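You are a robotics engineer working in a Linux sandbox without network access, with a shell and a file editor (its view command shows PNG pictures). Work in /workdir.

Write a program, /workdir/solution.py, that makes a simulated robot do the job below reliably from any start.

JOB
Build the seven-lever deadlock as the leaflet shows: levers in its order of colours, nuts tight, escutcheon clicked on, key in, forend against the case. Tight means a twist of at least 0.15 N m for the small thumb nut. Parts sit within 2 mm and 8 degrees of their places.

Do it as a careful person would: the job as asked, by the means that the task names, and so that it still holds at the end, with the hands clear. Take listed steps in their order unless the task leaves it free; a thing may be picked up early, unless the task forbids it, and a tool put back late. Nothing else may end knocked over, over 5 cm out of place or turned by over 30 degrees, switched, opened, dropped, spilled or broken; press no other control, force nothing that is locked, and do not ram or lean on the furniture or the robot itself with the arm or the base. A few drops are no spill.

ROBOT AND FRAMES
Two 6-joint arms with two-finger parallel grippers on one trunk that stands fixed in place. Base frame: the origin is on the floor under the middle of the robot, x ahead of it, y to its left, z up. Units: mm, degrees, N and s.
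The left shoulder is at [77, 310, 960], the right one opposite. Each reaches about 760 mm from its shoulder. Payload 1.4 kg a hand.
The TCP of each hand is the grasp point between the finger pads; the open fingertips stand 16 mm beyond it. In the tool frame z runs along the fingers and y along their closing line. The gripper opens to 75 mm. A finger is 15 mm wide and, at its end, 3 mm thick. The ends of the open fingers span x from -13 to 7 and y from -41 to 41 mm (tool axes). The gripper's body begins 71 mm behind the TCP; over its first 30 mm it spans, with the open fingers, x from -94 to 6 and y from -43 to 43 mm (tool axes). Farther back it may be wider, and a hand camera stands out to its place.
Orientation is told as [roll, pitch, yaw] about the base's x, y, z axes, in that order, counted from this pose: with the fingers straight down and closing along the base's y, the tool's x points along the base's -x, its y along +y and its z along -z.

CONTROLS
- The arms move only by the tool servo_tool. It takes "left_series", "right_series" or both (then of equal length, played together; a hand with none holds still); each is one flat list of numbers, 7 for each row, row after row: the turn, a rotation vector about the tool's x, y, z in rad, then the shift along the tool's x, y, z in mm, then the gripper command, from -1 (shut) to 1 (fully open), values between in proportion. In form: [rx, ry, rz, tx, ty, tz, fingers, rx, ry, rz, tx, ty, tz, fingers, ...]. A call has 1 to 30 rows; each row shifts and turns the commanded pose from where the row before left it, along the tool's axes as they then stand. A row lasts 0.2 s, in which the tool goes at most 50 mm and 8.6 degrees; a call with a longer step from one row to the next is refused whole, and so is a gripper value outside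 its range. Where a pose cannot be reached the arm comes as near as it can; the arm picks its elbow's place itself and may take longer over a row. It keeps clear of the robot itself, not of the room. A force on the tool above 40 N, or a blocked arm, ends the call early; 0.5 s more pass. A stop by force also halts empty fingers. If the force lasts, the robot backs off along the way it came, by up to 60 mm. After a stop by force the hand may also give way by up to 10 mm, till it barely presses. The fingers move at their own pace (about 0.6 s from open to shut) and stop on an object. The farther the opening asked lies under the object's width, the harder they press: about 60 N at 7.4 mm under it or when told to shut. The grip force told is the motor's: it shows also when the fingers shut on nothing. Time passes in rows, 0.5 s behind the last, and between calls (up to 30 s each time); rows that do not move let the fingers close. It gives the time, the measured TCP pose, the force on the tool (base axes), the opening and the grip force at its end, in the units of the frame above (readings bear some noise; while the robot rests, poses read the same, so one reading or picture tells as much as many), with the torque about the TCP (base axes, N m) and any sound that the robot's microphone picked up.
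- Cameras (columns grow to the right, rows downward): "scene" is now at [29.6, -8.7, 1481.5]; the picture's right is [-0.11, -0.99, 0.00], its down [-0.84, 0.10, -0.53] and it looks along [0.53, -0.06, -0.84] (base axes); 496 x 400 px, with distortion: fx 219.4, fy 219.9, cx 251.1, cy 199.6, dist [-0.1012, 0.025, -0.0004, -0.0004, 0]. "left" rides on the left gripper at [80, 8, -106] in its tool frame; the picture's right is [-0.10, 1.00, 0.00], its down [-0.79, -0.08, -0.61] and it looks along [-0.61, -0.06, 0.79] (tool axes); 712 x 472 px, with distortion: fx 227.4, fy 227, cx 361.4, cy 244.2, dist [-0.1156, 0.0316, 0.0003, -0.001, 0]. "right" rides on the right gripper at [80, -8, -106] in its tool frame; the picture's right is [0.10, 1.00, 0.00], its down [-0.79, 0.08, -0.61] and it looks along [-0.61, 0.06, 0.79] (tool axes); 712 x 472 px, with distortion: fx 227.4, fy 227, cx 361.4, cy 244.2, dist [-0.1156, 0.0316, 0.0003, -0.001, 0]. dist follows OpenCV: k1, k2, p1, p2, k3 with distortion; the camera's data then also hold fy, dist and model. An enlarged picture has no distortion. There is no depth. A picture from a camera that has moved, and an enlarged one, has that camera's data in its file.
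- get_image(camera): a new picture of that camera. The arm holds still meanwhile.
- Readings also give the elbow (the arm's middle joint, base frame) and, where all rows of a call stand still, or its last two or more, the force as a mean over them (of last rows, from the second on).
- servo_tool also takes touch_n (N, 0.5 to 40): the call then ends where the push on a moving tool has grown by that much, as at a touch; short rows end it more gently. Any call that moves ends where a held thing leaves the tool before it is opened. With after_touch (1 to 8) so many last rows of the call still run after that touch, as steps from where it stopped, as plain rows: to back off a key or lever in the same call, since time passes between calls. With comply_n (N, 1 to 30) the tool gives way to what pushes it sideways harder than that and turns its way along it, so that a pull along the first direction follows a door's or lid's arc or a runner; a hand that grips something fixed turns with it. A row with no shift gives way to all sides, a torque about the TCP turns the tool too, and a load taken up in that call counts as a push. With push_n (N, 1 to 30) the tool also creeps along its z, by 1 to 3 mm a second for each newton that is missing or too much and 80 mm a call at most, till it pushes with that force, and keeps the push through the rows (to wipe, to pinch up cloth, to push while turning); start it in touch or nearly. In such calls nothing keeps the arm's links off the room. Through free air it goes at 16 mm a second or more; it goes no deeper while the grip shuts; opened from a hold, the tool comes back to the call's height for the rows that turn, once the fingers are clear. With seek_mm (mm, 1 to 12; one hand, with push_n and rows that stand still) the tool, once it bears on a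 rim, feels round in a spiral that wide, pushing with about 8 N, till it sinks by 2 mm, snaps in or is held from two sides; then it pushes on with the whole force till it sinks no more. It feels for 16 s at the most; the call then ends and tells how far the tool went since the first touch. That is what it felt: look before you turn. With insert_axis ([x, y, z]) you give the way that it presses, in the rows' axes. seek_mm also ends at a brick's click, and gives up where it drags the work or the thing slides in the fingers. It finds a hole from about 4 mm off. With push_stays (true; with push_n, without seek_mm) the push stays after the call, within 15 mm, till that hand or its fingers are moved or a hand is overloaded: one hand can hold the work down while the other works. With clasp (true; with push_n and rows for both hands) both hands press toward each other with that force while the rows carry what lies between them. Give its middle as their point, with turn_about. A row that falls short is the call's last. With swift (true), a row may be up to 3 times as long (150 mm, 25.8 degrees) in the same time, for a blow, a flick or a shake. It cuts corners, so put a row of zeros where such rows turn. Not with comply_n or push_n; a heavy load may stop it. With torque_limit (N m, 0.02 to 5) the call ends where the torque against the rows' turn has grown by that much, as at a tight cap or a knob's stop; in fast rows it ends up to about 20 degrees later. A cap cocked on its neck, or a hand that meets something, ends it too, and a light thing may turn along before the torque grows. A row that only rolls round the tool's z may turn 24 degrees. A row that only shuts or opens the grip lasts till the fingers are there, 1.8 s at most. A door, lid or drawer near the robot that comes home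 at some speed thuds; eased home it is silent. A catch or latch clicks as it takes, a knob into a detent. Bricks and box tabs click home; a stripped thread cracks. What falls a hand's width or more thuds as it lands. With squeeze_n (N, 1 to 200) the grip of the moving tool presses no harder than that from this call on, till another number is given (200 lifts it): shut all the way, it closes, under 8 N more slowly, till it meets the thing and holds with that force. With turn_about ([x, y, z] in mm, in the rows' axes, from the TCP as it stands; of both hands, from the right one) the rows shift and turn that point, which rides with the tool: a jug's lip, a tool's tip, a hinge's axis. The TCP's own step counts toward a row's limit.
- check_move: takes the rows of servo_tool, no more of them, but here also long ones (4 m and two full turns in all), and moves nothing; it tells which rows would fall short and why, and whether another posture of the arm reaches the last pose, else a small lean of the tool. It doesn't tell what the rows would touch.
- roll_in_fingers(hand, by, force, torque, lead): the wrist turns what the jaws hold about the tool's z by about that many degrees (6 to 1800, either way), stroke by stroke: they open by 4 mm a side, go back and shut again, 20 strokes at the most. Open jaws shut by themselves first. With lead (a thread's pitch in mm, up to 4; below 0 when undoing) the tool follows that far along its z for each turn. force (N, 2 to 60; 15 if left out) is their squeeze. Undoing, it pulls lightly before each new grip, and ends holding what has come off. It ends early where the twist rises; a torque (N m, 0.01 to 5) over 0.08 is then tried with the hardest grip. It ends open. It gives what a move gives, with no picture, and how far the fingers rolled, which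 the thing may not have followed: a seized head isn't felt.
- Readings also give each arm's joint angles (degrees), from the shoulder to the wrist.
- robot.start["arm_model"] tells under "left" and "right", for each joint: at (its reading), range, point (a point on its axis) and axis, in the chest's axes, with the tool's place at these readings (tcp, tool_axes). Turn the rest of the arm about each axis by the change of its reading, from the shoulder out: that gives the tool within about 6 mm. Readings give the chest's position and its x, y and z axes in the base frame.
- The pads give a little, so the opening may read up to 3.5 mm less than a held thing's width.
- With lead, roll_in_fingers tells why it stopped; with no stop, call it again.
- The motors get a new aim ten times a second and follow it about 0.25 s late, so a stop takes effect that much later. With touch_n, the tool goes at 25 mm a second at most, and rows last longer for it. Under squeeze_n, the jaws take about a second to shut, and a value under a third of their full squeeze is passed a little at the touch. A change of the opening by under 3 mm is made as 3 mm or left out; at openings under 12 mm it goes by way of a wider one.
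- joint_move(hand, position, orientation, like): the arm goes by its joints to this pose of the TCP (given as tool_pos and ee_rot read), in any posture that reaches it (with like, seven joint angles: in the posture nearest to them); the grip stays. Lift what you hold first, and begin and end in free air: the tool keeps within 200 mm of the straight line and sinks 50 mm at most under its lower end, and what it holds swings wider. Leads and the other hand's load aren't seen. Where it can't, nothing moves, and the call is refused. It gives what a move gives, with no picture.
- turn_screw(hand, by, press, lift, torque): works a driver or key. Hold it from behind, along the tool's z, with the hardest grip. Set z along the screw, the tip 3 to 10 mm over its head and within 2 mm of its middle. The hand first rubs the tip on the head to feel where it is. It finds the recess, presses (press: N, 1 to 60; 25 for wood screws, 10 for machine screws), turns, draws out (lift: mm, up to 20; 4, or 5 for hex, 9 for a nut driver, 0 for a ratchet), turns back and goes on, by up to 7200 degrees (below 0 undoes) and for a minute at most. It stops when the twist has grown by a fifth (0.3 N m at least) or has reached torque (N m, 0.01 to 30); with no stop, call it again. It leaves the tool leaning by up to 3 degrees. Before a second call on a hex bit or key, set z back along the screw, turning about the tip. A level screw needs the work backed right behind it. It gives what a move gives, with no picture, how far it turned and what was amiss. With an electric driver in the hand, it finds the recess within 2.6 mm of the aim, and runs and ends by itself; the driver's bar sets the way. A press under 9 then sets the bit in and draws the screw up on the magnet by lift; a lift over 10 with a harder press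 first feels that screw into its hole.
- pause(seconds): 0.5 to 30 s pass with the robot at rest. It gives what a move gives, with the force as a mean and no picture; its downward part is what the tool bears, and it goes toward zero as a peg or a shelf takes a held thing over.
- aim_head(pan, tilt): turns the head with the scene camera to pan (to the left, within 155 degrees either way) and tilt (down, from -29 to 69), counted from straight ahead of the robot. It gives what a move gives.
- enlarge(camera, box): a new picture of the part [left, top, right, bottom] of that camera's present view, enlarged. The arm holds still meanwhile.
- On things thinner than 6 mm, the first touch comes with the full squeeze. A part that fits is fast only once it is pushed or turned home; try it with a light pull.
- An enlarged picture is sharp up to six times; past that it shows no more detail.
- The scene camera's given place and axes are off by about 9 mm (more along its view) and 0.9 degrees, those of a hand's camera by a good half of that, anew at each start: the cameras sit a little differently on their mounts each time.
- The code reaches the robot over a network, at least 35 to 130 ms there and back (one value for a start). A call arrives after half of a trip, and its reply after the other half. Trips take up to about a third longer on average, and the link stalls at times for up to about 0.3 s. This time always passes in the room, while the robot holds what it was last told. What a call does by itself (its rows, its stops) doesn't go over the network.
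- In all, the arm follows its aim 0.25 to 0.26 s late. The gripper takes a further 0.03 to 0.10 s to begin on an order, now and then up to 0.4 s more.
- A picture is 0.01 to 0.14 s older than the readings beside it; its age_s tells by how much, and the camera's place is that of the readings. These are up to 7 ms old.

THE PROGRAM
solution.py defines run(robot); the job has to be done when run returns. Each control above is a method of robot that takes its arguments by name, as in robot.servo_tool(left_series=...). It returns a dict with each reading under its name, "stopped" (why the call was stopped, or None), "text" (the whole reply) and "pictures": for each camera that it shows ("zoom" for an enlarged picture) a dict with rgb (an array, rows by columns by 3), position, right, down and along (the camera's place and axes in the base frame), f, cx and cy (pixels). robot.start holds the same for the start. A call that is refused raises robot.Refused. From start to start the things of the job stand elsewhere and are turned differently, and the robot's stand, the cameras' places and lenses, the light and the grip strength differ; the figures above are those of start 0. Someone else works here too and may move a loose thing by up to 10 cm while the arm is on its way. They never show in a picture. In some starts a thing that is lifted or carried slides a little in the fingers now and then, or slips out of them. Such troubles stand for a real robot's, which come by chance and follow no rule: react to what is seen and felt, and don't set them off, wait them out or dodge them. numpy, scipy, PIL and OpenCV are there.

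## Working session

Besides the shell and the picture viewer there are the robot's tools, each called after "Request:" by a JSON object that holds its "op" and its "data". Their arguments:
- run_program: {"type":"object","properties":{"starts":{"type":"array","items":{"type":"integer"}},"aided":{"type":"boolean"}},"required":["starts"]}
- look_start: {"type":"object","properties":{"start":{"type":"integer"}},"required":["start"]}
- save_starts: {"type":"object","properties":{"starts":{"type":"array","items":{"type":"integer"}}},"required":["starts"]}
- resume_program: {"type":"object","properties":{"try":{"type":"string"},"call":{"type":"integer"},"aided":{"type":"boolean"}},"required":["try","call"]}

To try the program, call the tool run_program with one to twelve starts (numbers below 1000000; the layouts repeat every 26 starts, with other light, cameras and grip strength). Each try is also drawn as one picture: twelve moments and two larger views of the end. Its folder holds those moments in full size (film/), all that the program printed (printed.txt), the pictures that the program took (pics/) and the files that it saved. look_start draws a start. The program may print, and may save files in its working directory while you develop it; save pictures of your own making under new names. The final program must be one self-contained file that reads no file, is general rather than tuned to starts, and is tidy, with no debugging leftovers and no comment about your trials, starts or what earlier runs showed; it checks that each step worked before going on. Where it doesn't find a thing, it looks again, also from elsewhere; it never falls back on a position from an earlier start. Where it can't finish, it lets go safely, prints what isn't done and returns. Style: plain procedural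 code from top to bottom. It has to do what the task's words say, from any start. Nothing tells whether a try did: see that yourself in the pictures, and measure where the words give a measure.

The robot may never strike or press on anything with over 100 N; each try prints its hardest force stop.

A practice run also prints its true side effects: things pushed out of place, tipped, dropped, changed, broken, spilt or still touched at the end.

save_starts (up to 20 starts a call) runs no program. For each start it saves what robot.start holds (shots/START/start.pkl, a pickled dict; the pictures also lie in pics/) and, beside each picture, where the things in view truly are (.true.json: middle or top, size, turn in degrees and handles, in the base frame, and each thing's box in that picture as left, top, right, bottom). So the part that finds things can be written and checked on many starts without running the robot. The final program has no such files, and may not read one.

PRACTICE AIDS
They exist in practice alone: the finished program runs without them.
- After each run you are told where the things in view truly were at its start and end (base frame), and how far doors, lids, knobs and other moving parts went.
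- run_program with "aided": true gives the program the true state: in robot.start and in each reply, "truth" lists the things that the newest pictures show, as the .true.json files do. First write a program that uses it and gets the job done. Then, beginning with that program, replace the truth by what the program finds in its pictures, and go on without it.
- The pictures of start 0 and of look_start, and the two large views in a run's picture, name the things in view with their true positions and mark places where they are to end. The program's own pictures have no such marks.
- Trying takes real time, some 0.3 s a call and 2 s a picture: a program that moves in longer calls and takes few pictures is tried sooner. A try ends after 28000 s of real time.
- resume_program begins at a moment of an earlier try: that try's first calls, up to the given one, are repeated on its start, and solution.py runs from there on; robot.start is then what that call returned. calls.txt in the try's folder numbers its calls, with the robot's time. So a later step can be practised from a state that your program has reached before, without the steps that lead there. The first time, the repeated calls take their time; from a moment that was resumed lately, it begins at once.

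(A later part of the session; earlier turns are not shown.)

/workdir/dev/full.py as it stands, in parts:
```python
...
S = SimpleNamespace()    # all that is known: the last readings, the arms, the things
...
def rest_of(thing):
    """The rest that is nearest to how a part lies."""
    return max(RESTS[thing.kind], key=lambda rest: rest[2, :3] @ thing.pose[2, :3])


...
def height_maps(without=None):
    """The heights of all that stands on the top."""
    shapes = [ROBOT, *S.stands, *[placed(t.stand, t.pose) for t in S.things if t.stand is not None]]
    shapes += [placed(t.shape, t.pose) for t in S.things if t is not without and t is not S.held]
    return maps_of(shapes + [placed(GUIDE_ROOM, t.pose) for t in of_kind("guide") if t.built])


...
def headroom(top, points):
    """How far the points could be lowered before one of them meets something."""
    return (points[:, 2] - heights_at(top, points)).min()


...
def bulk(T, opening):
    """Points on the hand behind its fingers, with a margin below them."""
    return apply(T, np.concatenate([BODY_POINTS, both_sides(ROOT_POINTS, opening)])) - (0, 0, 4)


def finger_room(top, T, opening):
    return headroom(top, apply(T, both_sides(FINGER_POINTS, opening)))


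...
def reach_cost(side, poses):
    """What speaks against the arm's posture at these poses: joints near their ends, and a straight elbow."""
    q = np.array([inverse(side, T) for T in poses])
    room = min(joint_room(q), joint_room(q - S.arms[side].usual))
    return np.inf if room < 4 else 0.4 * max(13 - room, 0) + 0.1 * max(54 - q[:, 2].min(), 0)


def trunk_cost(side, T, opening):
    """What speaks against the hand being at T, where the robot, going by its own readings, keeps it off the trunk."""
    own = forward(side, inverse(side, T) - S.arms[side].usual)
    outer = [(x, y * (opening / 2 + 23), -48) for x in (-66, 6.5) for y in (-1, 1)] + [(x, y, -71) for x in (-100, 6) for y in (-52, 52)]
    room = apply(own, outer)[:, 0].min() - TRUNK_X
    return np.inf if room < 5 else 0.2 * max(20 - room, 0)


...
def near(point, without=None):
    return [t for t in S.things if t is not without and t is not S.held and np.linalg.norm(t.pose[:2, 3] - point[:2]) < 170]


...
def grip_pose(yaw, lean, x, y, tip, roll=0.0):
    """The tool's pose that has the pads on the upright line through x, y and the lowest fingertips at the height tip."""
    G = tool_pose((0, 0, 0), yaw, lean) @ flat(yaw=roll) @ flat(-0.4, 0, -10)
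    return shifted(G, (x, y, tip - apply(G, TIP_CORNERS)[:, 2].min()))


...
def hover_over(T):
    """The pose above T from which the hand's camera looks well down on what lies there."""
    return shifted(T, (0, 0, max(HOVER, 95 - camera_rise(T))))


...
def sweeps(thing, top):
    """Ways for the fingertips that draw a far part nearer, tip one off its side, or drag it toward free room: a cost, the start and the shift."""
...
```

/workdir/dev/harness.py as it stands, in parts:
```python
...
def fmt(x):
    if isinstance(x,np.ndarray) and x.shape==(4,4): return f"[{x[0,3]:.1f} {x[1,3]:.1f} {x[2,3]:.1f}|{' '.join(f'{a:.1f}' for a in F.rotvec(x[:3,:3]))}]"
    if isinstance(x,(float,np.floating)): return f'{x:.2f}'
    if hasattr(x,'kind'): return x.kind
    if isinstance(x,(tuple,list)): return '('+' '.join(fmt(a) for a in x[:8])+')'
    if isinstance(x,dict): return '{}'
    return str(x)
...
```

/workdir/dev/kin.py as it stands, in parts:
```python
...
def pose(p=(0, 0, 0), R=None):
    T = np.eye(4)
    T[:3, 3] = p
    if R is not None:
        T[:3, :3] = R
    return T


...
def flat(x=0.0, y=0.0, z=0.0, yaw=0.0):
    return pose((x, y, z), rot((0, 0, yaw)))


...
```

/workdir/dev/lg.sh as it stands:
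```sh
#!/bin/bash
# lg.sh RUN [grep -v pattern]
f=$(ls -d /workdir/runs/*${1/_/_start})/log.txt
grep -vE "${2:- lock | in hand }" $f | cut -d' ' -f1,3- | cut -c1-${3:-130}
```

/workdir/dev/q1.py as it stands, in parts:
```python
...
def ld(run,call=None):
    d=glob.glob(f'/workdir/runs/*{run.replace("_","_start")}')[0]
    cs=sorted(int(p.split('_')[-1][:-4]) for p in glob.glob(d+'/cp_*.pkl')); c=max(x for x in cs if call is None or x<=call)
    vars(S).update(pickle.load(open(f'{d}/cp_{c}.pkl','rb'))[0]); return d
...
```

```bash
cd /workdir/dev; cat fit.py
```

```text
from grasp import *

# ---------------------------------------------------------------- putting parts in
# For each kind: where the fingertips push it home, their opening, the part's axis that they close along, and the force.
PUSHES = {
    "guide": ((0, 0, 22.5), 8, 0, 6),
    "slide": ((8, 0, TAIL), 0, 1, 6),
    "lever": ((-6, 0, LEVER), 0, 1, 6),
    "cover": ((0, 8, COVER), 0, 1, 6),
    "escutcheon": ((0, 0, 12), 11, 0, 30),
    "key": ((0, 0, 70), 0, 1, 5),
    "forend": ((2, 0, 28), 0, 1, 6),
}


def off_seat(thing):
    """How far the held part is from its seat along the way in, and its greatest miss across that way."""
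    own = corners(thing.shape, np.eye(4))[:4] * (0.7, 0.7, 1) if thing.kind != "nut" else np.zeros((1, 3))
    miss = apply(held_pose(), own) - apply(thing.seat, own)
    along = miss @ way_in(thing)
    return along.mean(), np.linalg.norm(miss - np.outer(along, way_in(thing)), axis=1).max()


def hand_for(thing, distance):
    """The hand's pose that has the held part so far from its seat."""
    return shifted(thing.seat, way_in(thing) * distance) @ inv(S.in_hand)


def post_watcher(side):
    """Takes the other hand to where its camera sees the held part from the side, well clear of the hand that holds it."""
    other, maps = "left" if side == "right" else "right", height_maps()
    mount = S.arms[other].mount
    spots = apply(held_pose(), surface(S.held.shape["quads"], 5.0))
    middle, options = spots.mean(0), []
    around = middle + np.mgrid[-50:51:25, -50:51:25, -40:41:20].reshape(3, -1).T
    quads, own = screens({"name": other, "pose": np.eye(4)}, near(middle)), apply(inv(mount), fingers(75)["quads"])
    for x, y, z in product(range(220, 601, 60), middle[1] + SIGN[other] * np.array([280, 340]), TABLE + np.array([140, 200, 260])):
        for aside, lean in product((-30, -15, 0, 15, 30), (-40, -25, -10)):
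            T = tool_pose((x, y, z), np.degrees(np.arctan2(middle[1] - y, middle[0] - x)) + aside, lean)
            C = inv(T @ mount)
            _, down, depth = apply(C, middle)
            if down < 0.2 * depth and abs(y) < 520 and reach_cost(other, [T]) + trunk_cost(other, T, 75) < 2:
                if hidden(apply(C, around), own).mean() < 0.03 and hand_room(maps, T, 75, "wide") > 40:
                    a, b = (P[:3, 3] - middle for P in (T @ mount, camera(side)))
                    shown = 1 - hidden(apply(C, spots), apply(C, quads)).mean()
                    options.append((shown * np.linalg.norm(np.cross(a, b)) / (a @ a), T))
    if options:
        note("watch", other, len(options), max(options, key=lambda option: option[0]))
        S.arms[other].opening, S.watching = 75.0, other
        go_over(other, max(options, key=lambda option: option[0])[1], 30)


def sight_held():
    """Measures where the hand and its part truly are; False where the pictures do not tell."""
    views = [look_at_lock(side) for side in (S.working, S.watching) if side]
    return bool(views[0] and find_in_hand([view for view in views if view]))


def peck(side, thing, aim, depth):
    """Brings the held part up to its way in, always from the same side, and on to depth before aim; gives the arm's miss."""
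    def at(distance):
        return inverse(side, shifted(aim, way_in(thing) * distance) @ inv(S.in_hand))

    start, entry = at(thing.clear + 4.5), at(thing.clear)
    aside = np.where(start - entry < -0.05, -1, 1) * (0.4, 0, 0, 0, 0.3, 1.0)
    goals = [start + aside * s for s in (0, 0.5, 1, 1, 0.5, 0, 0)]
    glide(side, goals + [at(d) for d in np.linspace(thing.clear + 4.5, depth, 8)[1:]], free=False)
    return held_pose()


def feed_in(side, thing, goal):
    """Tries the held part at its way in till it enters, each time where the tries so far make that likeliest."""
    lead, turn, way = np.zeros(3), 0.0, way_in(thing)
    across = np.delete(thing.seat[:3, :3], 0 if thing.kind == "forend" else 2, 1)
    sight = across.T @ (thing.seat - camera(side))[:3, 3]
    sight /= np.linalg.norm(sight)
    places = np.mgrid[-3:3.1:0.2, -3:3.1:0.2].reshape(2, -1).T
    odds = np.exp(-np.hypot(places @ sight / (0.6 if S.watching else 1.2), places @ (sight[1], -sight[0]) / 0.4))
    unseen, top = 0, height_maps()["tight"]
    for k in range(14 if S.watching else 7):
        if headroom(top, bulk(hand_for(thing, thing.clear - 6), S.width)) < -4:
            return False
        place = thing.seat[:3, 3] + across @ places[odds.argmax()]
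        depth = max(thing.clear - 6, goal - 1.5 if goal > 2.5 else -4) if k else thing.clear + 2
        P = peck(side, thing, pose(place + lead, rot(way * turn) @ thing.seat[:3, :3]), depth)
        miss = P[:3, 3] - place
        lead = np.clip(lead - 0.8 * (miss - way * (miss @ way if k else depth)), -6, 6)
        turn = np.clip(turn - 0.8 * rotvec(P[:3, :3] @ thing.seat[:3, :3].T) @ way, -3, 3)
        unseen = 0 if sight_held() else unseen + 1
        distance, miss = off_seat(thing)
        note("peck", k, distance - thing.clear, inv(thing.seat) @ held_pose())
        if unseen == 3 or miss > 12:
            return False
        if k and distance < thing.clear - 1.4 and miss < 4:
            return True
        if k and distance > thing.clear + 1.2:
            lead -= way
        elif k:
            stalled = across.T @ (held_pose() - thing.seat)[:3, 3]
            odds *= 1 - 0.85 * np.exp(-((places - stalled) ** 2).sum(1) / 0.7)
            odds *= np.exp(0.3 / k ** 2 * (thing.clear - distance) * (places @ sight))
    return False


def wiggle(side, thing, start, end, radius):
    """Takes the held part from start to end along its way in, circling and twisting a little so that it finds its fit."""
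    rows = 28 if radius else 6
    across = np.delete(thing.seat[:3, :3], 0 if thing.kind == "forend" else 2, 1)
    stop = thing.seat[:3, 0] * 3.0 * (thing.kind == "slide")
    goals = []
    for k in range(1, rows + 1):
        size = radius * min(k / 22, (rows - k) / 3, 1)
        centre = thing.seat[:3, 3] + stop + way_in(thing) * (start + (end - start) * min(k / 5, 1))
        P = pose(centre + size * across @ (np.cos(k * 0.9), np.sin(k * 0.9)), rot(way_in(thing) * 0.6 * size * np.sin(k * 0.55)) @ thing.seat[:3, :3])
        goals.append(inverse(side, P @ inv(S.in_hand)))
    return glide(side, goals, free=False)


def sink(side, thing, goal):
    """Lowers the held part under a light push till it is no farther than goal from its seat; False where it sticks."""
    stalls, after = 0, off_seat(thing)[0]
    while after > goal + 1.2:
        if stalls and after < goal + (3.5 if thing.kind == "lever" else 2):
            break
        if stalls == 3:
            return False
        before = after
        wiggle(side, thing, before, max(before - 9, goal - (1 if thing.kind in SHORT else 4)), (0, 3, 6)[stalls])
        after, miss = off_seat(thing)
        note("sink", stalls, before, after, miss, S.now[side + "_wrist_force"])
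        stalls = 0 if after < before - 4 else stalls + 1
    return True


def press(side, force, point):
    """Leans on what the hand touches at the point with a force (N), then eases off."""
    start, load = hand(side), load_angles(side, force, point)
    goal = inverse(side, shifted(start, 3 * force / np.linalg.norm(force)))
    if glide(side, [goal] * 20, False, np.outer(np.r_[np.linspace(0, 1, 17), 1, 1, 1], load)):
        note("press", force, S.now[side + "_wrist_force"], (hand(side) - start)[:3, 3], S.clicks)
        glide(side, [goal] * 8, False, np.outer(1 - eased(8), load))


def push_home(thing, distance, harder=0.0):
    """Pushes a part that is so far from its seat home with the fingertips; gives the hand that did it."""
    spot, opening, axis, force = PUSHES[thing.kind]
    way = -way_in(thing)
    point = apply(thing.seat, spot) - distance * way
    maps, options = height_maps(thing), []
    for side in SIGN:
        for yaw in yaw_of(thing.seat) + np.arange(0, 360, 15):
            for lean in LEANS:
                T = tool_pose((0, 0, 0), yaw, lean)
                tips = apply(T, both_sides(FINGER_POINTS, opening))
                tips = tips[tips[:, 2] < tips[:, 2].min() + 14]
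                first = tips[tips @ way > (tips @ way).max() - 0.3].mean(0)
                T = shifted(T, point - first - 6 * way)
                end = shifted(T, way * (distance + 6))
                cost = reach_cost(side, (T, shifted(T, (0, 0, 25)), end))
                if cost < np.inf and first[2] < tips[:, 2].min() + 5 and min(hand_room(maps, P, opening, "tight") for P in (T, end)) > -0.5:
                    askew = np.linalg.norm(np.cross(T[:3, 1], thing.seat[:3, axis]))
                    options.append((cost + lean_cost(lean) + 3 * askew + 2 * (side != S.working), side, T))
    if not options:
        raise Stuck(f"no fingertip reaches the {thing.kind} to push it home")
    _, side, T = min(options, key=lambda option: option[0])
    note("push", side, T)
    S.arms[side].opening = float(opening)
    travel(side, shifted(T, (0, 0, 20)))
    look_at_lock(side)
    move(side, T, 4, within=1.2)
    glide(side, line(side, T, shifted(T, way * (distance + 6)), 1.5), free=False)
    press(side, (force + harder) * way, point)
    move(side, T, 3)
    move(side, shifted(T, (0, 0, 30)), 5)
    return side


def lever_missing(view, lever):
    """Whether the topmost lever on the pivot lies below this one's seat."""
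    seat, hide = inv(view["pose"]) @ lever.seat, screens(view, [t for t in near(lever.seat[:3, 3]) if t.kind != "lever"])
    fits = [refine(view, lever.shape, T, T, (0.2, 0.2, 2, 0.3, 0.3, 3), hide, (4, 2.5, 1.5, 1)) for T in (seat, seat @ flat(z=-LEVER))]
    return (inv(seat) @ max(fits, key=lambda fit: fit[1])[0])[2, 3] < -1.5


def measure_seated(side, thing):
    """Looks at a part in the lock; gives its pose in its seat's frame, or None where it does not show there."""
    set_jaws(side, 75)
    view = look_at_lock(side, thing)
    if view is None:
        return None
    guess, hide = inv(view["pose"]) @ thing.seat, screens(view, near(thing.seat[:3, 3], thing))
    starts = [guess @ pose(inv(thing.seat)[:3, :3] @ way_in(thing) * d) for d in np.arange(0, thing.clear + 3, 2.5)]
    starts += [guess @ pose(R=rot((*tilt, 0))) for tilt in product((-2, 0, 2), repeat=2) if thing.kind == "key"]
    fits = [refine(view, looks(thing), T, T, (2, 2, 2, 1, 1, 1.5), hide, (4, 2.5, 1.5, 1)) for T in starts]
    T, score = max(fits, key=lambda fit: fit[1] + 0.05 * (fit is fits[0]))
    note("seated", thing, score, fits[0][1], inv(guess) @ T)
    found = inv(guess) @ T
    if thing.kind == "lever" and found[2, 3] < 0 and lever_missing(view, thing):
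        return None
    return found if score > (0.33 if thing.kind in ("cover", "key") else 0.44) else None


def look_again(thing):
    """Measures a part in the lock from other sides; gives the hand and what measure_seated gives."""
    maps, tried = height_maps(), [joints(S.working)]
    options = [(side, q) for side in SIGN for q in viewpoints(side, thing.seat[:3, 3], maps, 85)]
    for _ in range(min(2, len(options))):
        side, q = max(options, key=lambda option: min(abs(option[1][5] - seen[5]) for seen in tried) + 100 * (option[0] == S.working))
        tried.append(q)
        travel(side, forward(side, q))
        found = measure_seated(side, thing)
        if found is not None:
            return side, found
    return S.working, None


def see_home(side, thing, clicks):
    """Checks that a part that was let go sits in its place, and pushes it where it does not; False where it has to be taken again."""
    for pushes in range(4):
        found = measure_seated(side, thing)
        if found is None:
            side, found = look_again(thing)
        if found is None:
            find_again(thing)
            return False
        thing.pose, thing.perched = thing.seat @ found, True
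        high = (thing.pose - thing.seat)[:3, 3] @ way_in(thing)
        aside = np.linalg.norm((thing.pose - thing.seat)[:3, 3] - high * way_in(thing))
        fast = thing.kind != "escutcheon" or S.clicks > clicks and pushes > 0
        if thing.kind == "nut":
            return high < 10 and aside < 3
        if aside > 3 or pushes == 3:
            break
        if high < 1.7 and gap(thing.pose, thing.seat)[1] < 4.5 and fast:
            return True
        side = push_home(thing, max(high, 0), 3 * pushes)
    return aside < 3 and high < 2.4 and fast


def put_in(side, thing, width):
    """Takes the held part to its seat and lets it go there; False where it does not go in."""
    maps = height_maps()
    travel(side, shifted(hand_for(thing, thing.clear + 4), (0, 0, 6)))
    for attempt in range(4 if thing.kind in ON_EDGE else 3):
        if not S.watching and (attempt or thing.kind in ("escutcheon", *ON_EDGE)):
            post_watcher(side)
        sight_held()
        goal = 5.0 if thing.kind == "nut" else SHORT.get(thing.kind) or release_height(maps, hand_for(thing, 0), width)
        if feed_in(side, thing, goal) and sink(side, thing, goal):
            note("before release", goal, off_seat(thing))
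            let_go(side, maps, thing.clear - 2.8 - off_seat(thing)[0], BACK_OFF * (thing.kind == "key" and width > 5))
            return True
        move(side, shifted(hand(side), way_in(thing) * (thing.clear + 5 - off_seat(thing)[0])), 3)
    return False


def after_slip(side, thing):
    """Takes the empty hand clear; True where the part fell right at its seat, else it is looked for."""
    thing.pose, S.held = held_pose(), None
    note("SLIPPED", thing, thing.pose)
    glide(side, [joints(side)], free=False)
    set_jaws(side, S.width + 4)
    move(side, shifted(hand(side), (0, 0, 35)), 4)
    if np.linalg.norm((thing.pose - thing.seat)[:2, 3]) < (12 if thing.kind == "forend" else 5):
        return True
    find_again(thing)
    return False


def install(thing):
    """Fetches a part and puts it in, by way of the bare top where it has to be turned over or taken anew."""
    failures = nudges = 0
    for _ in range(24):
        plan = plan_for(thing)
        if plan is None:
            nudges += 1
            if nudges > 5:
                raise Stuck(f"no hand can take the {thing.kind} to its place")
            if thing.stand is None:
                nudge(thing)
            find_again(thing)
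            continue
        side, clicks = plan.side, S.clicks
        note("plan", thing, side, plan.grip.pose, plan.here, plan.there, plan.opening, plan.spot)
        try:
            if not pick(thing, plan):
                continue
            if plan.spot is not None:
                set_down(side, plan.spot)
                continue
            thing.seat = plan.seat
            if not put_in(side, thing, plan.grip.width):
                failures += 1
                if failures == 3:
                    raise Stuck(f"the {thing.kind} does not go in")
                set_down(side)
                continue
            if thing.kind in SHORT:
                side = push_home(thing, SHORT[thing.kind])
        except Slipped:
            if not after_slip(side, thing):
                continue
        if see_home(side, thing, clicks):
            thing.pose, thing.built = shifted(thing.seat, (0, 0, 5.0 * (thing.kind == "nut"))), True
            return
    raise Stuck(f"the {thing.kind} cannot be taken")


# ---------------------------------------------------------------- the nuts
STROKE_STEP = 7.5


def stroke_for(nut):
    """The arm, and the poses of its best clockwise stroke round a nut at its seat."""
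    maps, best = height_maps(nut), (-np.inf, None, None)
    for side in SIGN:
        for lean in LEANS:
            poses = [pose(nut.seat[:3, 3]) @ grip_pose(yaw, lean, 0, 0, 3) for yaw in np.arange(180, -181, -STROKE_STEP)]
            costs = [reach_cost(side, (T, shifted(T, (0, 0, 20)))) if hand_room(maps, T, 36, "near") > 1 else np.inf for T in poses]
            for count in range(4, 26):
                for k in range(len(poses) - count + 1):
                    worth = count - 3 * max(costs[k:k + count]) - 2 * lean_cost(lean) + 3 * (side == S.working)
                    if worth > best[0]:
                        best = (worth, side, poses[k:k + count])
    if best[1] is None:
        raise Stuck("no hand can turn the nut")
    return best[1:]


def nut_height(side, nut):
    """Measures how far a nut on its stud stands above its seat."""
    view = look_at_lock(side)
    if view:
        starts = [inv(view["pose"]) @ shifted(nut.seat, (0, 0, z)) for z in np.arange(0, 12, 1.5)]
        hide = screens(view, of_kind("escutcheon"))
        fits = [refine(view, nut.shape, T, T, (0.3, 0.3, 0.01, 0.5, 0.5, 1.5), hide, (3, 2, 1.5, 1)) for T in starts]
        T, score = max(fits, key=lambda fit: fit[1])
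        note("nut", score, [round(f[1], 2) for f in fits])
        nut.pose = flat(*nut.seat[:2, 3], (view["pose"] @ T)[2, 3])
    return nut.pose[2, 3] - nut.seat[2, 3]


def run_down(side, nut, stroke):
    """Turns a nut down with a grip so light that it slips when the nut seats; False where the nut does not get there."""
    span = STROKE_STEP * (len(stroke) - 1)
    heights, spare, patience = [], 850.0, int(1800 / span)
    while spare > 0:
        heights.append(nut_height(side, nut))
        note("height", heights[-1], nutyaw())
        height = np.median(heights[-3:])
        if height < 1.5:
            spare -= span
        elif len(heights) > patience + 2 and np.median(heights[-patience - 3:-patience]) - height < 0.8:
            return False
        poses = [shifted(T, (0, 0, max(height - 0.5, 0))) for T in stroke]
        move(side, poses[0], 3, within=2.0)
        set_jaws(side, 0, 12)
        glide(side, [inverse(side, shifted(T, (0, 0, -2))) for T in poses], free=False)
        set_jaws(side, 36)
        glide(side, [inverse(side, T) for T in poses[::-1]])
    return True


def nip_up(side, nut, stroke):
    """Turns a seated nut on with the hardest grip, till it holds the wrist back through a quarter turn, or for a whole turn."""
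    centre, span = pose(nut.seat[:3, 3]), min(STROKE_STEP * (len(stroke) - 1), 45)
    held_back = 0.0
    for _ in range(int(540 / span)):
        look_at_lock(side)
        move(side, stroke[0], 3, within=1.0)
        set_jaws(side, 0)
        start = hand(side)
        glide(side, [inverse(side, centre @ flat(yaw=-a) @ inv(centre) @ start) for a in np.linspace(0, span, 16)], free=False)
        lag, twist = span + yaw_of(hand(side) @ inv(start)), S.now[side + "_moment"][2]
        note("nip", lag, twist, S.now[side + "_opening"], nutyaw())
        held_back += span * (S.now[side + "_opening"] > 17) * (1 if lag > 0.7 or twist > 0.15 else 0.25)
        glide(side, [joints(side)] * 2, free=False)
        set_jaws(side, 36)
        if held_back >= 90:
            return True
    return False


def tighten(nut):
    side, stroke = stroke_for(nut)
    note("stroke", side, len(stroke), stroke[0])
    S.arms[side].opening = 36.0
    travel(side, shifted(stroke[0], (0, 0, 22)))
    tight = run_down(side, nut, stroke) and nip_up(side, nut, stroke)
    move(side, shifted(hand(side), (0, 0, 25)), 5)
    if not tight:
        raise Stuck("a nut does not come tight")
```

```bash
cd /workdir/dev; sed -n 284,300p look.py; cat plan.py; cat see.py
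```

```text
def near(point, without=None):
    return [t for t in S.things if t is not without and t is not S.held and np.linalg.norm(t.pose[:2, 3] - point[:2]) < 170]


def place_hand(side, T):
    """Takes it that the hand truly is at T."""
    S.arms[side].offset = inverse(side, T) - read_joints(side)


def least_score(thing):
    """The share of a thing's outline that has to be found: less for the clear cover."""
    return 0.38 if thing.kind == "cover" else 0.45


def shown_share(view, shape, T, hide):
    """How much of a shape's outline lies in the view and is not hidden."""
    return len(outline(view, shape, T, hide)[0]) / (len(outline(view, shape, T, margin=-1e4)[0]) + 1)
from act import *

# ---------------------------------------------------------------- room for the hands
CELL = 0.5
MAP_LOW, MAP_SIZE = np.array([0.0, -750.0]), np.array([2000, 3000])
PARK = {"left": tool_pose((250, 470, 980)), "right": tool_pose((250, -470, 980))}


def surface(quads, step):
    """Points spread over faces."""
    points = []
    for a, b, c, d in quads:
        n, m = (int(max(np.linalg.norm(p), np.linalg.norm(q)) / step) + 2 for p, q in ((b - a, c - d), (d - a, c - b)))
        u, v = (g.reshape(-1, 1) for g in np.meshgrid(np.linspace(0, 1, n), np.linspace(0, 1, m)))
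        points.append((a + u * (b - a)) * (1 - v) + (d + u * (c - d)) * v)
    return np.unique(np.concatenate(points).round(1), axis=0)


FINGER_POINTS = surface(SHAPES["finger"]["quads"], 2.0)
FINGER_POINTS[:, 0] -= np.clip(-3 - FINGER_POINTS[:, 0] / 2, 0, 2)
ROOT_POINTS = surface(block(-96, 6, 1.5, 23, -71, -56)["quads"], 12.0)
HAND_CAMERA = placed(block(-11, 11, -32, 32, -23, 0), pose((80, 0, -106), rot((0, -37.5, 0))))
BODY = join(block(-94, 6, -43, 43, -101, -71), block(-94, 6, -50, 50, -250, -101), block(6, 85, -32, 32, -135, -118), HAND_CAMERA)
BODY_POINTS = surface(BODY["quads"], 12.0)


def of_kind(*kinds):
    return [thing for thing in S.things if thing.kind in kinds]


def looks(thing):
    """The thing with its stand as a camera sees it: the cover hides nothing."""
    shape = {**thing.shape, "quads": thing.shape["quads"][:0]} if thing.kind == "cover" else thing.shape
    return shape if thing.stand is None else join(shape, thing.stand)


def rest_of(thing):
    """The rest that is nearest to how a part lies."""
    return max(RESTS[thing.kind], key=lambda rest: rest[2, :3] @ thing.pose[2, :3])


def is_squat(thing, rest):
    """Whether a part lies steadily in that rest, rather than standing on a narrow side."""
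    size = np.ptp(apply(rest, thing.shape["quads"]), axis=(0, 1))
    return size[2] < 1.5 * size[:2].min()


def middle_of(thing, T=None):
    return corners(thing.shape, thing.pose if T is None else T).mean(0)


def maps_of(shapes):
    """The heights of shapes over the top, in tenths of a mm: as they are, and widened by 2.5 and 10 mm."""
    quads = np.concatenate([shape["quads"] for shape in shapes])
    quads = quads[np.cross(quads[:, 2] - quads[:, 0], quads[:, 3] - quads[:, 1])[:, 2] > 1e-3]
    for _ in range(8):
        steep = np.abs(quads[:, [0, 3], 2] - quads[:, [1, 2], 2]).max(1) > 1.5
        a, b, c, d = quads[steep].transpose(1, 0, 2)
        halves = [np.stack([a, (a + b) / 2, (c + d) / 2, d], 1), np.stack([(a + b) / 2, b, c, (c + d) / 2], 1)]
        quads = np.roll(np.concatenate([quads[~steep], *halves]), 1, 1)
    top = np.zeros(MAP_SIZE[::-1], np.uint16)
    for quad in quads[np.argsort(quads[..., 2].max(1))]:
        cv2.fillConvexPoly(top, np.int32((quad[:, :2] - MAP_LOW) / CELL * 8), max(10 * (quad[:, 2].max() - TABLE), 0), shift=3)
    disc = cv2.getStructuringElement(cv2.MORPH_ELLIPSE, (11, 11))
    return {"tight": top, "near": cv2.dilate(top, disc), "wide": cv2.dilate(top, np.ones((41, 41), np.uint8))}


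def height_maps(without=None):
    """The heights of all that stands on the top."""
    shapes = [ROBOT, *S.stands, *[placed(t.stand, t.pose) for t in S.things if t.stand is not None]]
    shapes += [placed(t.shape, t.pose) for t in S.things if t is not without and t is not S.held]
    return maps_of(shapes + [placed(GUIDE_ROOM, t.pose) for t in of_kind("guide") if t.built])


def bare_room(top):
    """A map of how far the top is bare all round."""
    return cv2.distanceTransform(np.uint8(top == 0), cv2.DIST_L2, 3) * CELL


def map_at(grid, points):
    i = np.clip(np.round((points[:, :2] - MAP_LOW) / CELL).astype(int), 0, MAP_SIZE - 1)
    return grid[i[:, 1], i[:, 0]]


def heights_at(top, points):
    return TABLE + map_at(top, points) / 10


def headroom(top, points):
    """How far the points could be lowered before one of them meets something."""
    return (points[:, 2] - heights_at(top, points)).min()


def both_sides(points, opening):
    """Points of one finger, for both fingers at that opening."""
    points = points + (0, opening / 2, 0)
    return np.concatenate([points, points * (1, -1, 1)])


def bulk(T, opening):
    """Points on the hand behind its fingers, with a margin below them."""
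    return apply(T, np.concatenate([BODY_POINTS, both_sides(ROOT_POINTS, opening)])) - (0, 0, 4)


def finger_room(top, T, opening):
    return headroom(top, apply(T, both_sides(FINGER_POINTS, opening)))


def hand_room(maps, T, opening, margin):
    """How far the hand could be lowered from T before it meets something."""
    return min(finger_room(maps[margin], T, opening), headroom(maps["wide"], bulk(T, opening)))


def reach_cost(side, poses):
    """What speaks against the arm's posture at these poses: joints near their ends, and a straight elbow."""
    q = np.array([inverse(side, T) for T in poses])
    room = min(joint_room(q), joint_room(q - S.arms[side].usual))
    return np.inf if room < 4 else 0.4 * max(13 - room, 0) + 0.1 * max(54 - q[:, 2].min(), 0)


def trunk_cost(side, T, opening):
    """What speaks against the hand being at T, where the robot, going by its own readings, keeps it off the trunk."""
    own = forward(side, inverse(side, T) - S.arms[side].usual)
    outer = [(x, y * (opening / 2 + 23), -48) for x in (-66, 6.5) for y in (-1, 1)] + [(x, y, -71) for x in (-100, 6) for y in (-52, 52)]
    room = apply(own, outer)[:, 0].min() - TRUNK_X
    return np.inf if room < 5 else 0.2 * max(20 - room, 0)


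def way_over(side, start, T, margin):
    """Joint angles from start to T that clear everything on the top by the margin; a held part is kept as low as that allows."""
    maps, opening = height_maps(), max(S.arms[side].opening, S.now[side + "_opening"])
    laden = S.held is not None and side == S.working
    load = apply(S.in_hand, surface(S.held.shape["quads"], 8.0)) if laden else np.zeros((1, 3))
    for height in TABLE + np.arange(20, 320, 15):
        A, B = (shifted(P, (0, 0, max(height - P[2, 3], 0))) for P in (start, T))
        a, b = (np.clip(inverse(side, P), Q_LOW + 4, Q_HIGH - 4) for P in (A, B))
        mm, degrees = gap(A, B)
        shares = np.r_[0, eased(2 * int(max(mm / (18 if laden else 24), degrees / 4.5, abs(b - a).max() / 5)) + 4)]
        poses = np.array([forward(side, a + s * (b - a)) for s in shares])
        room = np.array([min(hand_room(maps, P, opening, "wide"), headroom(maps["wide"], apply(P, load))) - margin for P in poses])
        if room.min() > 0:
            break
    if laden:
        room[[0, -1]] = np.minimum(room[[0, -1]], ((A - start)[2, 3], (B - T)[2, 3]))
        apart = np.linalg.norm(poses[:, None, :2, 3] - poses[:, :2, 3], axis=2)
        poses[:, 2, 3] -= (room.clip(0) + 0.8 * (apart - 15).clip(0)).min(1)
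    up, down = (line(side, P, Q, 14) if gap(P, Q)[0] > 1 else [] for P, Q in ((start, poses[0]), (poses[-1], T)))
    return up + [inverse(side, P) for P in poses[2::2]] + down


def go_over(side, T, margin):
    """Takes the hand, and what it holds, over everything to T."""
    arm = S.arms[side]
    arm.offset = arm.usual
    for _ in range(3):
        if arm.lost:
            arm.lost = False
            glide(side, line(side, hand(side), shifted(hand(side), (0, 0, 15)), 8))
            anchor(side)
        if glide(side, way_over(side, hand(side), T, margin)):
            return
    raise Stuck(f"the {side} arm is stopped on its way")


def travel(side, T, margin=12.0):
    """Takes a hand to T to work there; the other one makes room first."""
    for other in {S.watching, S.working if S.working != side else None} - {None}:
        go_over(other, PARK[other], 25)
    S.working, S.watching = side, None
    go_over(side, T, margin)


def park():
    if S.working:
        travel(S.working, PARK[S.working], 25)
    S.working = None
import cv2
import numpy as np
from kin import *
from shape import *

# ---------------------------------------------------------------- fitting shapes to pictures
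# A view is an enlarged picture with its pinhole data, its edge gradients and the camera's pose as read.
REACHES = (6, 4, 2.5, 1.5, 1)    # pixels within which edges are sought, round by round


def gradients(tone, sigma):
    """The colour gradients' products xx, xy and yy, in units of the picture's noise."""
    g = cv2.GaussianBlur(tone, (0, 0), sigma)
    gx, gy = (cv2.Sobel(g, cv2.CV_32F, i, 1 - i, ksize=3, scale=sigma / 8) for i in (1, 0))
    tensor = np.stack([np.einsum("ijk,ijk->ij", a, b) for a, b in ((gx, gx), (gx, gy), (gy, gy))], 2)
    noise = np.sqrt(np.median(tensor[::3, ::3, 0] + tensor[::3, ::3, 2]))
    return tensor / np.float32(0.008 + 2 * noise) ** 2


def camera_pose(pic):
    u, _, vt = np.linalg.svd(np.stack([pic["right"], pic["down"], pic["along"]], 1))
    return pose(pic["position"], u @ vt)


def make_view(pic):
    tone = np.log(pic["rgb"].astype(np.float32) + 25.0)
    return {"rgb": pic["rgb"], "tone": tone, "fine": gradients(tone, 1.0), "coarse": gradients(tone, 1.8), "mask": np.ones_like(tone[..., 0]),
            "f": pic["f"], "c": np.array([pic["cx"], pic["cy"]]), "size": np.array(tone.shape[1::-1]), "pose": camera_pose(pic)}


def pixels(view, P):
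    return P[..., :2] / np.maximum(P[..., 2:], 1e-3) * view["f"] + view["c"]


def hidden(P, quads, slack=0.3):
    """Which of the points (camera frame) lie behind one of the faces."""
    n = np.cross(quads[:, 2] - quads[:, 0], quads[:, 3] - quads[:, 1])
    d = np.einsum("ij,ij->i", n, quads[:, 0])
    uv = quads[..., :2] / np.maximum(quads[..., 2:], 1e-3)
    at = P[:, :2] / P[:, 2:]
    keep = (d < 0) & (uv.max(1) > at.min(0)).all(1) & (uv.min(1) < at.max(0)).all(1)
    quads, n, d = quads[keep], n[keep], d[keep]
    walls = np.cross(quads, np.roll(quads, -1, 1))
    near = P * (1 - slack / np.linalg.norm(P, axis=1, keepdims=True))
    i, j = np.nonzero((P @ walls[:, 0].T <= 0) & (P @ walls[:, 2].T <= 0))
    hit = (np.einsum("ikj,ij->ik", walls[j][:, 1::2], P[i]) <= 0).all(1) & (np.einsum("ij,ij->i", near[i], n[j]) < d[j])
    out = np.zeros(len(P), bool)
    out[i[hit]] = True
    return out


def outline(view, shape, T, screens=None, step=4.0, margin=3.0):
    """Points along the shape's edges that show in the view: edge numbers and fractions along them."""
    ends, sides = apply(T, shape["ends"]), shape["sides"] @ T[:3, :3].T
    ray = ends.mean(1)
    facing = -np.einsum("ijk,ik->ij", sides, ray / np.linalg.norm(ray, axis=1, keepdims=True))
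    sharp = np.einsum("ij,ij->i", sides[:, 0], sides[:, 1]) < shape.get("crease", 0.8)
    shown = (facing.max(1) > 0) & (sharp | (facing.min(1) <= 0)) & (ends[..., 2].min(1) > 15)
    length = np.linalg.norm(np.diff(pixels(view, ends), axis=1)[:, 0], axis=1) * shown
    total = np.cumsum(length)
    at = np.arange(step / 2, total[-1], step)
    edge = np.searchsorted(total, at)
    part = 1 - (total[edge] - at) / length[edge]
    P = ends[edge, 0] + part[:, None] * (ends[edge, 1] - ends[edge, 0])
    uv = pixels(view, P)
    keep = ((uv > margin) & (uv < view["size"] - 1 - margin)).all(1)
    edge, part, P = edge[keep], part[keep], P[keep]
    if len(P):
        quads = apply(T, shape["quads"])
        keep = ~hidden(P, quads if screens is None else np.concatenate([quads, screens]))
        edge, part = edge[keep], part[keep]
    return edge, part


def edge_points(shape, edge, part):
    a, b = shape["ends"][edge, 0], shape["ends"][edge, 1]
    return a + part[:, None] * (b - a), (b - a) / np.linalg.norm(b - a, axis=1, keepdims=True)


def project_edges(view, T, X, along):
    """Camera points, pixels and picture normals of edge points."""
    P = apply(T, X)
    uv = pixels(view, P)
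    t = pixels(view, P + 0.05 * along @ T[:3, :3].T) - uv
    t /= np.maximum(np.linalg.norm(t, axis=1, keepdims=True), 1e-9)
    return P, uv, np.stack([-t[:, 1], t[:, 0]], 1)


def across(tensor, nx, ny):
    """Strength of the picture's edges that run square to the normal."""
    return np.sqrt(np.maximum((tensor[..., 0] - tensor[..., 2]) * (nx * nx - ny * ny) + 4 * tensor[..., 1] * nx * ny, 0))


def nearest_edges(view, uv, n, reach):
    """For each point, the offset along its normal to the likeliest edge, and that edge's weight."""
    s = np.arange(-np.ceil(2.5 * reach) - 1, np.ceil(2.5 * reach) + 1.5)
    at = (uv[:, None] + s[None, :, None] * n[:, None]).astype(np.float32)
    e = across(cv2.remap(view["coarse" if reach > 3 else "fine"], at[..., 0], at[..., 1], cv2.INTER_LINEAR), n[:, :1], n[:, 1:])
    left, mid, right = e[:, :-2], e[:, 1:-1], e[:, 2:]
    off = s[1:-1] + np.clip(0.5 * (left - right) / np.minimum(left - 2 * mid + right, -1e-6), -0.5, 0.5)
    weight = mid ** 2 / (mid ** 2 + 2.0) * ((mid > left) & (mid >= right) & (mid > 0.5)) * np.exp(-0.5 * (off / reach) ** 2)
    best = weight.argmax(1)[:, None]
    return np.take_along_axis(off, best, 1)[:, 0], np.take_along_axis(weight, best, 1)[:, 0]


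def edge_rows(view, T, X, along, centre, reach):
    """For each edge point: how its offset changes with a turn (degrees, about centre) and a shift of the shape, the offset and its weight."""
    P, uv, n = project_edges(view, T, X, along)
    g = np.c_[n, -np.einsum("ij,ij->i", n, P[:, :2] / P[:, 2:])] * view["f"] / P[:, 2:] @ T[:3, :3]
    return np.c_[np.radians(np.cross(X - centre, g)), g], *nearest_edges(view, uv, n, reach)


def refine_in(sights, shape, T, prior, spread, reaches=REACHES):
    """Moves the shape's pose T onto the edges in some sights, each a view, the way from T's frame to the view's, and its screens.

    spread: how far it may be from prior, as turns about and shifts along the shape's axes.
    Gives the pose and the share of its outline that was found.
    """
    centre = (shape["ends"].min((0, 1)) + shape["ends"].max((0, 1))) / 2
    stiff = 1 / np.asarray(spread, float) ** 2
    score = 0.0
    for k, reach in enumerate(reaches):
        if k % 2 == 0:
            edges = [(view, C, *edge_points(shape, *outline(view, shape, C @ T, screens))) for view, C, screens in sights]
        if sum(len(X) for _, _, X, _ in edges) < 20:
            return T, 0.0
        for _ in range(3):
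            rows = [edge_rows(view, C @ T, X, along, centre, reach) for view, C, X, along in edges if len(X)]
            J, off, w = (np.concatenate(part) for part in zip(*rows))
            score = w.mean()
            w = w / (12 * reach ** 2)
            D = inv(T) @ prior
            pull = np.r_[rotvec(D[:3, :3]), apply(D, centre) - centre]
            d = np.linalg.solve(J.T @ (J * w[:, None]) + np.diag(stiff), J.T @ (w * off) + stiff * pull)
            R = rot(d[:3])
            T = T @ pose(centre - R @ centre + d[3:], R)
    return T, score


def refine(view, shape, T, prior, spread, screens=None, reaches=REACHES):
    """The same for one view, with T in its frame."""
    return refine_in([(view, np.eye(4), screens)], shape, T, prior, spread, reaches)


def weakest_share(view, shape, T, screens):
    """The share of a shape's outline that is found among its edges of the direction where that is least."""
    _, uv, n = project_edges(view, T, *edge_points(shape, *outline(view, shape, T, screens)))
    facing = (n @ [np.cos(np.arange(8) * np.pi / 8), np.sin(np.arange(8) * np.pi / 8)]) ** 4
    return (nearest_edges(view, uv, n, 1)[1] @ facing / facing.sum(0)).min()


def blanked(view, quads):
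    """The view with what the faces (camera frame) cover left out of scans."""
    mask = view["mask"].copy()
    for quad in pixels(view, quads[quads[..., 2].min(1) > 15]):
        cv2.fillConvexPoly(mask, np.int32(quad), 0)
    return {**view, "mask": cv2.erode(mask, np.ones((9, 9), np.uint8))}


def plane_edges(view, F, half, cell):
    """For 12 directions, how well an edge shows at each cell of the picture laid onto the xy plane of F."""
    K = np.array([[view["f"], 0, view["c"][0]], [0, view["f"], view["c"][1]], [0, 0, 1]])
    H = K @ F[:3, [0, 1, 3]] @ np.array([[cell / 2, 0, -half[0] * cell], [0, cell / 2, -half[1] * cell], [0, 0, 1]])
    size, flags = (4 * int(half[0]) + 2, 4 * int(half[1]) + 2), cv2.WARP_INVERSE_MAP | cv2.INTER_LINEAR
    tensor = gradients(cv2.warpPerspective(view["tone"], H, size, flags=flags, borderMode=cv2.BORDER_REFLECT), 1.0)
    tensor *= cv2.warpPerspective(view["mask"], H, size, flags=flags)[..., None]
    maps = []
    for a in np.arange(12) * np.pi / 12:
        e = across(tensor, np.float32(np.cos(a)), np.float32(np.sin(a))) ** 2
        e = cv2.dilate(e / (e + 3), np.ones((3, 3), np.uint8))[::2, ::2]
        maps.append(e - 0.6 * cv2.blur(e, (9, 9)))
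    return maps


def scan(view, shape, guess, radius, turn, screens=None, count=3):
    """The likeliest poses of a shape that is slid in its xy plane by up to radius and turned in it by up to turn."""
    X, _ = edge_points(shape, *outline(view, shape, guess, screens, margin=-1e4))
    if len(X) < 12:
        return []
    F = guess @ flat(z=np.median(X[:, 2]))
    eye = inv(F)[:3, 3]
    cell = 2.8 * F[2, 3] / view["f"]
    step = np.degrees(2.5 * cell / np.linalg.norm(X[:, :2], axis=1).max())
    n = int(np.ceil(turn / step - 0.5))
    yaws = np.arange(-n, n + 1) * turn / (n + 0.5)
    patterns = []
    for yaw in yaws:
        T = guess @ flat(yaw=yaw)
        X, along = edge_points(shape, *outline(view, shape, T, screens, step=6.0, margin=-1e4))
        a, b = (apply(inv(F) @ T, p) - eye for p in (X, X + 0.05 * along))
        a, b = (eye[:2] - p[:, :2] * eye[2] / p[:, 2:] for p in (a, b))
        way = np.round(np.arctan2(b[:, 0] - a[:, 0], a[:, 1] - b[:, 1]) / np.pi * 12).astype(int) % 12
        patterns.append(np.c_[way, np.clip(np.round(a / cell), -400, 400).astype(int)])
    r = np.ceil(np.ones(2) * radius / cell).astype(int)
    pad = np.abs(np.concatenate(patterns)[:, 1:]).max(0)
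    maps = plane_edges(view, F, r + pad, cell)
    found = []
    for yaw, pattern in zip(yaws, patterns):
        total = np.zeros(2 * r[::-1] + 1, np.float32)
        for k, u, v in pattern + (0, *pad):
            total += maps[k][v:v + 2 * r[1] + 1, u:u + 2 * r[0] + 1]
        for _ in range(count):
            _, top, _, (u, v) = cv2.minMaxLoc(total)
            found.append((top / max(len(pattern), 1), u, v, yaw))
            total[max(v - 3, 0):v + 4, max(u - 3, 0):u + 4] = -1e9
    best = []
    for _, u, v, yaw in sorted(found, reverse=True):
        if len(best) < count and all(max(abs(u - a), abs(v - b)) > 3 or abs(wrap(yaw - c)) > 2.5 * step for a, b, c in best):
            best.append((u, v, yaw))
    return [guess @ flat((u - r[0]) * cell, (v - r[1]) * cell, 0, yaw) for u, v, yaw in best]


def search(view, shape, guess, radius, turn, spread, screens=None, count=3):
    """The best fit of the shape near the guess, and its score."""
    fits = [refine(view, shape, T, T, spread, screens) for T in scan(view, shape, guess, radius, turn, screens, count)]
    return max(fits, key=lambda fit: fit[1], default=(guess, 0.0))
```

```bash
cd /workdir/dev; cat p7.py; echo ------; cat p3.py; echo -----; cat f8.py; echo ----; cat x5.py; echo; cat f1.py
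```

```text
from f1 import *
from harness import fmt
F.note=lambda *a: None
ld('52_54',438); t=[t for t in S.order if not t.built][0]; maps=(height_maps(),height_maps(t)); rest=rest_of(t); print(fmt(t.pose))
for g in grips_of(t,rest,740,True):
    T=t.pose@g.pose
    if 142<tilt_of(T)<147 and T[0,2]<-.5: print(fmt(T),fmt(reach_cost('right',(T,hover_over(T)))),[fmt(hand_room(maps[0],T,o,'near')) for o in (29.5,38.5)],fmt(hand_room(maps[1],T,20.5,'tight')),fmt(pick_cost('right',g,t.pose,maps)),fmt(seat_cost('right',g,t,maps[1])[0]),lay_pose(t,g.pose,g.width,rest) is not None)
------
from p2 import *
F.note=lambda *a:None
rng=np.random.default_rng(int(sys.argv[1])); kinds=sys.argv[3:] or list(F.TUMBLES)
for it in range(int(sys.argv[2])):
  for kind in kinds:
    n=int(rng.integers(20)); O=setup(n); t=[t for t in O if t.kind==kind][0]
    for u in O[:[id(u) for u in O].index(id(t))]: done(u)
    if t.stand is not None: S.stands.append(F.placed(t.stand,t.pose)); t.stand=None
    top=F.height_maps(t)['near']; k=int(rng.integers(1,len(F.RESTS[kind]))); a=t.pose[:2,3].copy(); own=F.surface(t.shape['quads'],4)
    while True:
        p=a+rng.uniform()*(t.seat[:2,3]-a)+rng.normal(0,20,2); t.pose=F.flat(*p,740,rng.uniform(0,360))@F.RESTS[kind][k]
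        if F.headroom(top,F.apply(t.pose,own)*(1,1,0))>-741: break
    print(n,kind,k,p.round(),end=': '); t0=time.time()
    for step in range(6):
        pl=F.plan_for(t)
        if pl is None: print('NONE',end=' '); break
        ln=lambda T: np.degrees(np.arctan2(T[2,0],-T[2,2]))
        print(f"{pl.side[0]} {ln(t.pose@pl.grip.pose):.0f}",end='')
        if pl.spot is None: print(f'>seat {ln(pl.seat@pl.grip.pose):.0f}',end=' '); break
        t.pose=pl.spot; R=F.rest_of(t); L=t.pose@F.inv(R); print(f'>{ln(pl.spot@pl.grip.pose):.0f} up{R[2,2]:.0f} off{F.tilt_of(L):.0f} {L[:2,3].round()};',end=' ')
        t.pose=F.flat(*L[:2,3],740,F.yaw_of(L))@R
    print(f'{time.time()-t0:.0f}s',flush=True)
-----
from f1 import *
F.note=lambda *a: None
CS=[('52_63',726,n,'forend',(274,-5,757)) for n in (176,178,180,181,195,205,221,225)]+[('36_2',190,42,'key',(459,-50,743)),('36_2',190,43,'key',(423,-60,743)),('36_2',190,75,'key',(423,-60,743))]+[('36_9',116,n,None,(412,134,759)) for n in (37,38,40,42)]+CASES
for c in CS[int(sys.argv[1])::2]:
    view,t,tr=load(c); t.sure=True; t0=time.time(); centre=tr+(20,-15,0)
    if c[0]=='52_63' and c[2]>179: centre=np.array((410,150,740.))
    for u in S.things:
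        if u.kind!='lever': u.shape=SHAPES[u.kind]
        if u.stand is not None: u.stand=STANDS[u.kind][1]
    take_bearings(view,t,tr)
    for tl in (TILTS[:1],TILTS):
        fits=lying_fits(view,t,centre,80,tl)
        if fits and fits[0].score>least_score(t)+.1: break
    print(c[0],c[2],t.kind[:3],f'{time.time()-t0:.0f}s',end=' ')
    good=[f for f in fits if np.linalg.norm(middle_of(t,f.pose)-tr)<12]; bad=[f for f in fits if np.linalg.norm(middle_of(t,f.pose)-tr)>=12]
    for nm,l in(('ok',good[:1]),('BAD',bad[:3])): print(nm,' | '.join('s%.2f k%.2f w%.1f%s'%(f.score,getattr(f,'weak',0),f.worth,'P'*bool(f.perched)) for f in l),end='  ')
    print(flush=True)
----
from harness import *
def recheck(path,count=1):
    def run(robot):
        load(robot,path); t=[t for t in S.order if t.built][-1]; t.built=False; H['most']=10
        try:
            if not F.see_home(S.working,t,S.clicks): save('found'); F.install(t)
            F.park()
        except F.Stuck as e: F.give_up(e,'rest')
    return guard(run)

import sys,time,cv2
from q1 import *
from full import *
def view_of(d,n):
    v=vw(d,n); rgb=cv2.imdecode(v['png'],1); P=v['pose']
    return {**F.make_view(dict(rgb=rgb,f=v['f'],cx=v['c'][0],cy=v['c'][1],position=P[:3,3],right=P[:3,0],down=P[:3,1],along=P[:3,2])),'name':v['name'],'hand':v['hand'],'opening':v['opening']}
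CASES=[('35_4',66,20,4,(351,-172,760)),('35_4',88,23,5,(230,-80,750)),('35_4',121,29,15,(309,167,750)),('35_4',157,36,14,(414,-129,746)),('35_4',167,38,2,(296,-9,752)),
('35_15',62,19,'cover',(366,-115,751)),('35_15',118,31,'nut',(476,163,745)),('35_15',152,37,'escutcheon',None),('35_15',163,39,'key',(314,12,743)),('35_15',179,41,'forend',(425,-234,742)),
('34_14',161,52,None,(441,140,753)),('34_6',350,89,None,None),('34_19',588,144,None,(552,-205,746)),('34_6',207,58,None,(454,105,758)),('34_6',265,70,None,(562,254,759))]
def load(c):
    run,call,n,k,tr=c; d=ld(run,call); S.watching=None; S.held=None; view=view_of(d,n)
    t=S.things[k] if isinstance(k,int) else of_kind(k)[0] if k else [t for t in S.order if not t.built][0]
    if t.stand is not None: S.stands.append(placed(t.stand,t.pose)); t.stand=None
    S.working=view['name']; F.place_hand(view['name'],view['hand']); S.now[view['name']+'_opening']=view['opening']
    tr=np.array(tr,float) if tr else t.pose[:3,3] if k else of_kind('case')[0].pose[:3,3]+(20,-34,50)
    return view,t,tr
def draw(view,items):
    im=(255*(view['rgb']/255.)**.7).astype(np.uint8)
    for (shape,T),col in zip(items,[(0,255,255),(255,0,255),(255,0,0)]):
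        X,_=edge_points(shape,*outline(view,shape,T,None,step=4))
        for p in pixels(view,apply(T,X)): cv2.circle(im,(int(p[0]*16),int(p[1]*16)),14,col,-1,cv2.LINE_AA,4)
    return im[...,::-1]
if __name__=='__main__':
    ims=[]
    for c in CASES:
        view,t,tr=load(c); t0=time.time(); C=inv(view['pose']); hide=screens(view,[]); top=height_maps(t)['tight']; out=[]
        centre=tr+(20,-15,0)
        for i,Q in enumerate(RESTS[t.kind]):
            shape=placed(looks(t),Q)
            for h in (0,16,32,48):
                for g in scan(view,shape,C@flat(*centre[:2],TABLE+h),70,180,hide,4):
                    T,s=refine(view,shape,g,g,(10,10,5,5,5,8),hide)
                    n=len(outline(view,shape,T,hide)[0]); W=view['pose']@T@Q
                    out.append((s,n,i,h,np.linalg.norm(corners(t.shape,W).mean(0)-tr),tilt_of(view['pose']@T),headroom(top,apply(W,surface(t.shape['quads'],4))),T@Q))
        out.sort(key=lambda o:-o[0]); print(c[:3],t.kind,f'{time.time()-t0:.1f}s')
        good=[o for o in out if o[4]<12][:3]; bad=[o for o in out if o[4]>=12][:3]
        for nm,l in(('  ok ',good),('  bad',bad)): print(nm,' | '.join('s%.2f n%d r%d h%d d%.0f t%.0f hr%.0f'%o[:7] for o in l))
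        ims.append(cv2.resize(draw(view,[(t.shape,l[0][-1]) for l in (good,bad) if l]),(498,330),interpolation=cv2.INTER_AREA))
    cv2.imwrite('/workdir/pics/m.png',np.vstack([np.hstack(ims[i:i+3]) for i in range(0,15,3)]))
```

```bash
mkdir -p /tmp/w; cd /tmp/w; cat > /workdir/dev/p7.py <<'E'
from f1 import *
from harness import fmt
F.note=lambda *a: None
ld('52_54',438); t=[t for t in S.order if not t.built][0]; maps=(height_maps(),height_maps(t)); rest=rest_of(t); print(fmt(t.pose))
for u in near(t.pose[:3,3]): print(u.kind,fmt(u.pose))
for yaw in range(-60,61,10):
  print(yaw,end=': ')
  for lean in (24,28,32,36,40,44):
    T=flat(*t.pose[:3,3])@grip_pose(yaw,lean,0,0,3)
    print('[%.0f %.0f %.0f %.0f]'%(min(reach_cost('right',(T,hover_over(T))),99),finger_room(maps[0]['near'],T,29.5),headroom(maps[0]['wide'],bulk(T,29.5)),min(trunk_cost('right',T,29.5),99)),end=' ')
  print()
print(sweeps(t,maps[1]['tight'])[:3])
E
PYTHONPATH=/workdir/dev python3 /workdir/dev/p7.py; cd /workdir/dev; grep -n "def tool_pose" -A6 kin.py; ./lg.sh 52_54 'xxxx' 200 | tail -20
```

```text
120:def tool_pose(p, yaw=0.0, lean=0.0):
121-    """Fingers down, turned by yaw about the vertical, then leaned about their closing line."""
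122-    return pose(p, rot((0, 0, yaw)) @ FINGERS_DOWN @ rot((0, lean, 0)))
123-
124-
125-def jacobian(side, q):
126-    """Shift (mm) and turn (rad) of the tool, in base axes, for each radian of each joint."""
513 v131 lying nut ()
513 v131 lying nut ()
515 v132 lying nut ()
515 v132 lying nut ()
517 v133 lying nut ()
517 v133 lying nut ()
520 v134 lying nut ()
520 v134 lying nut ()
522 v135 lying nut ()
522 v135 lying nut ()
524 v136 lying nut ()
524 v136 lying nut ()
526 v137 lying nut ()
526 v137 lying nut ()
529 v138 lying nut ()
529 v138 lying nut ()
531 v139 lying nut ()
531 v139 lying nut ()
533 v140 lying nut ()
533 v140 lying nut ()Traceback (most recent call last):
  File "/workdir/dev/p7.py", line 1, in <module>
    from f1 import *
  File "/workdir/dev/f1.py", line 1, in <module>
    import sys,time,cv2
ModuleNotFoundError: No module named 'cv2'
```

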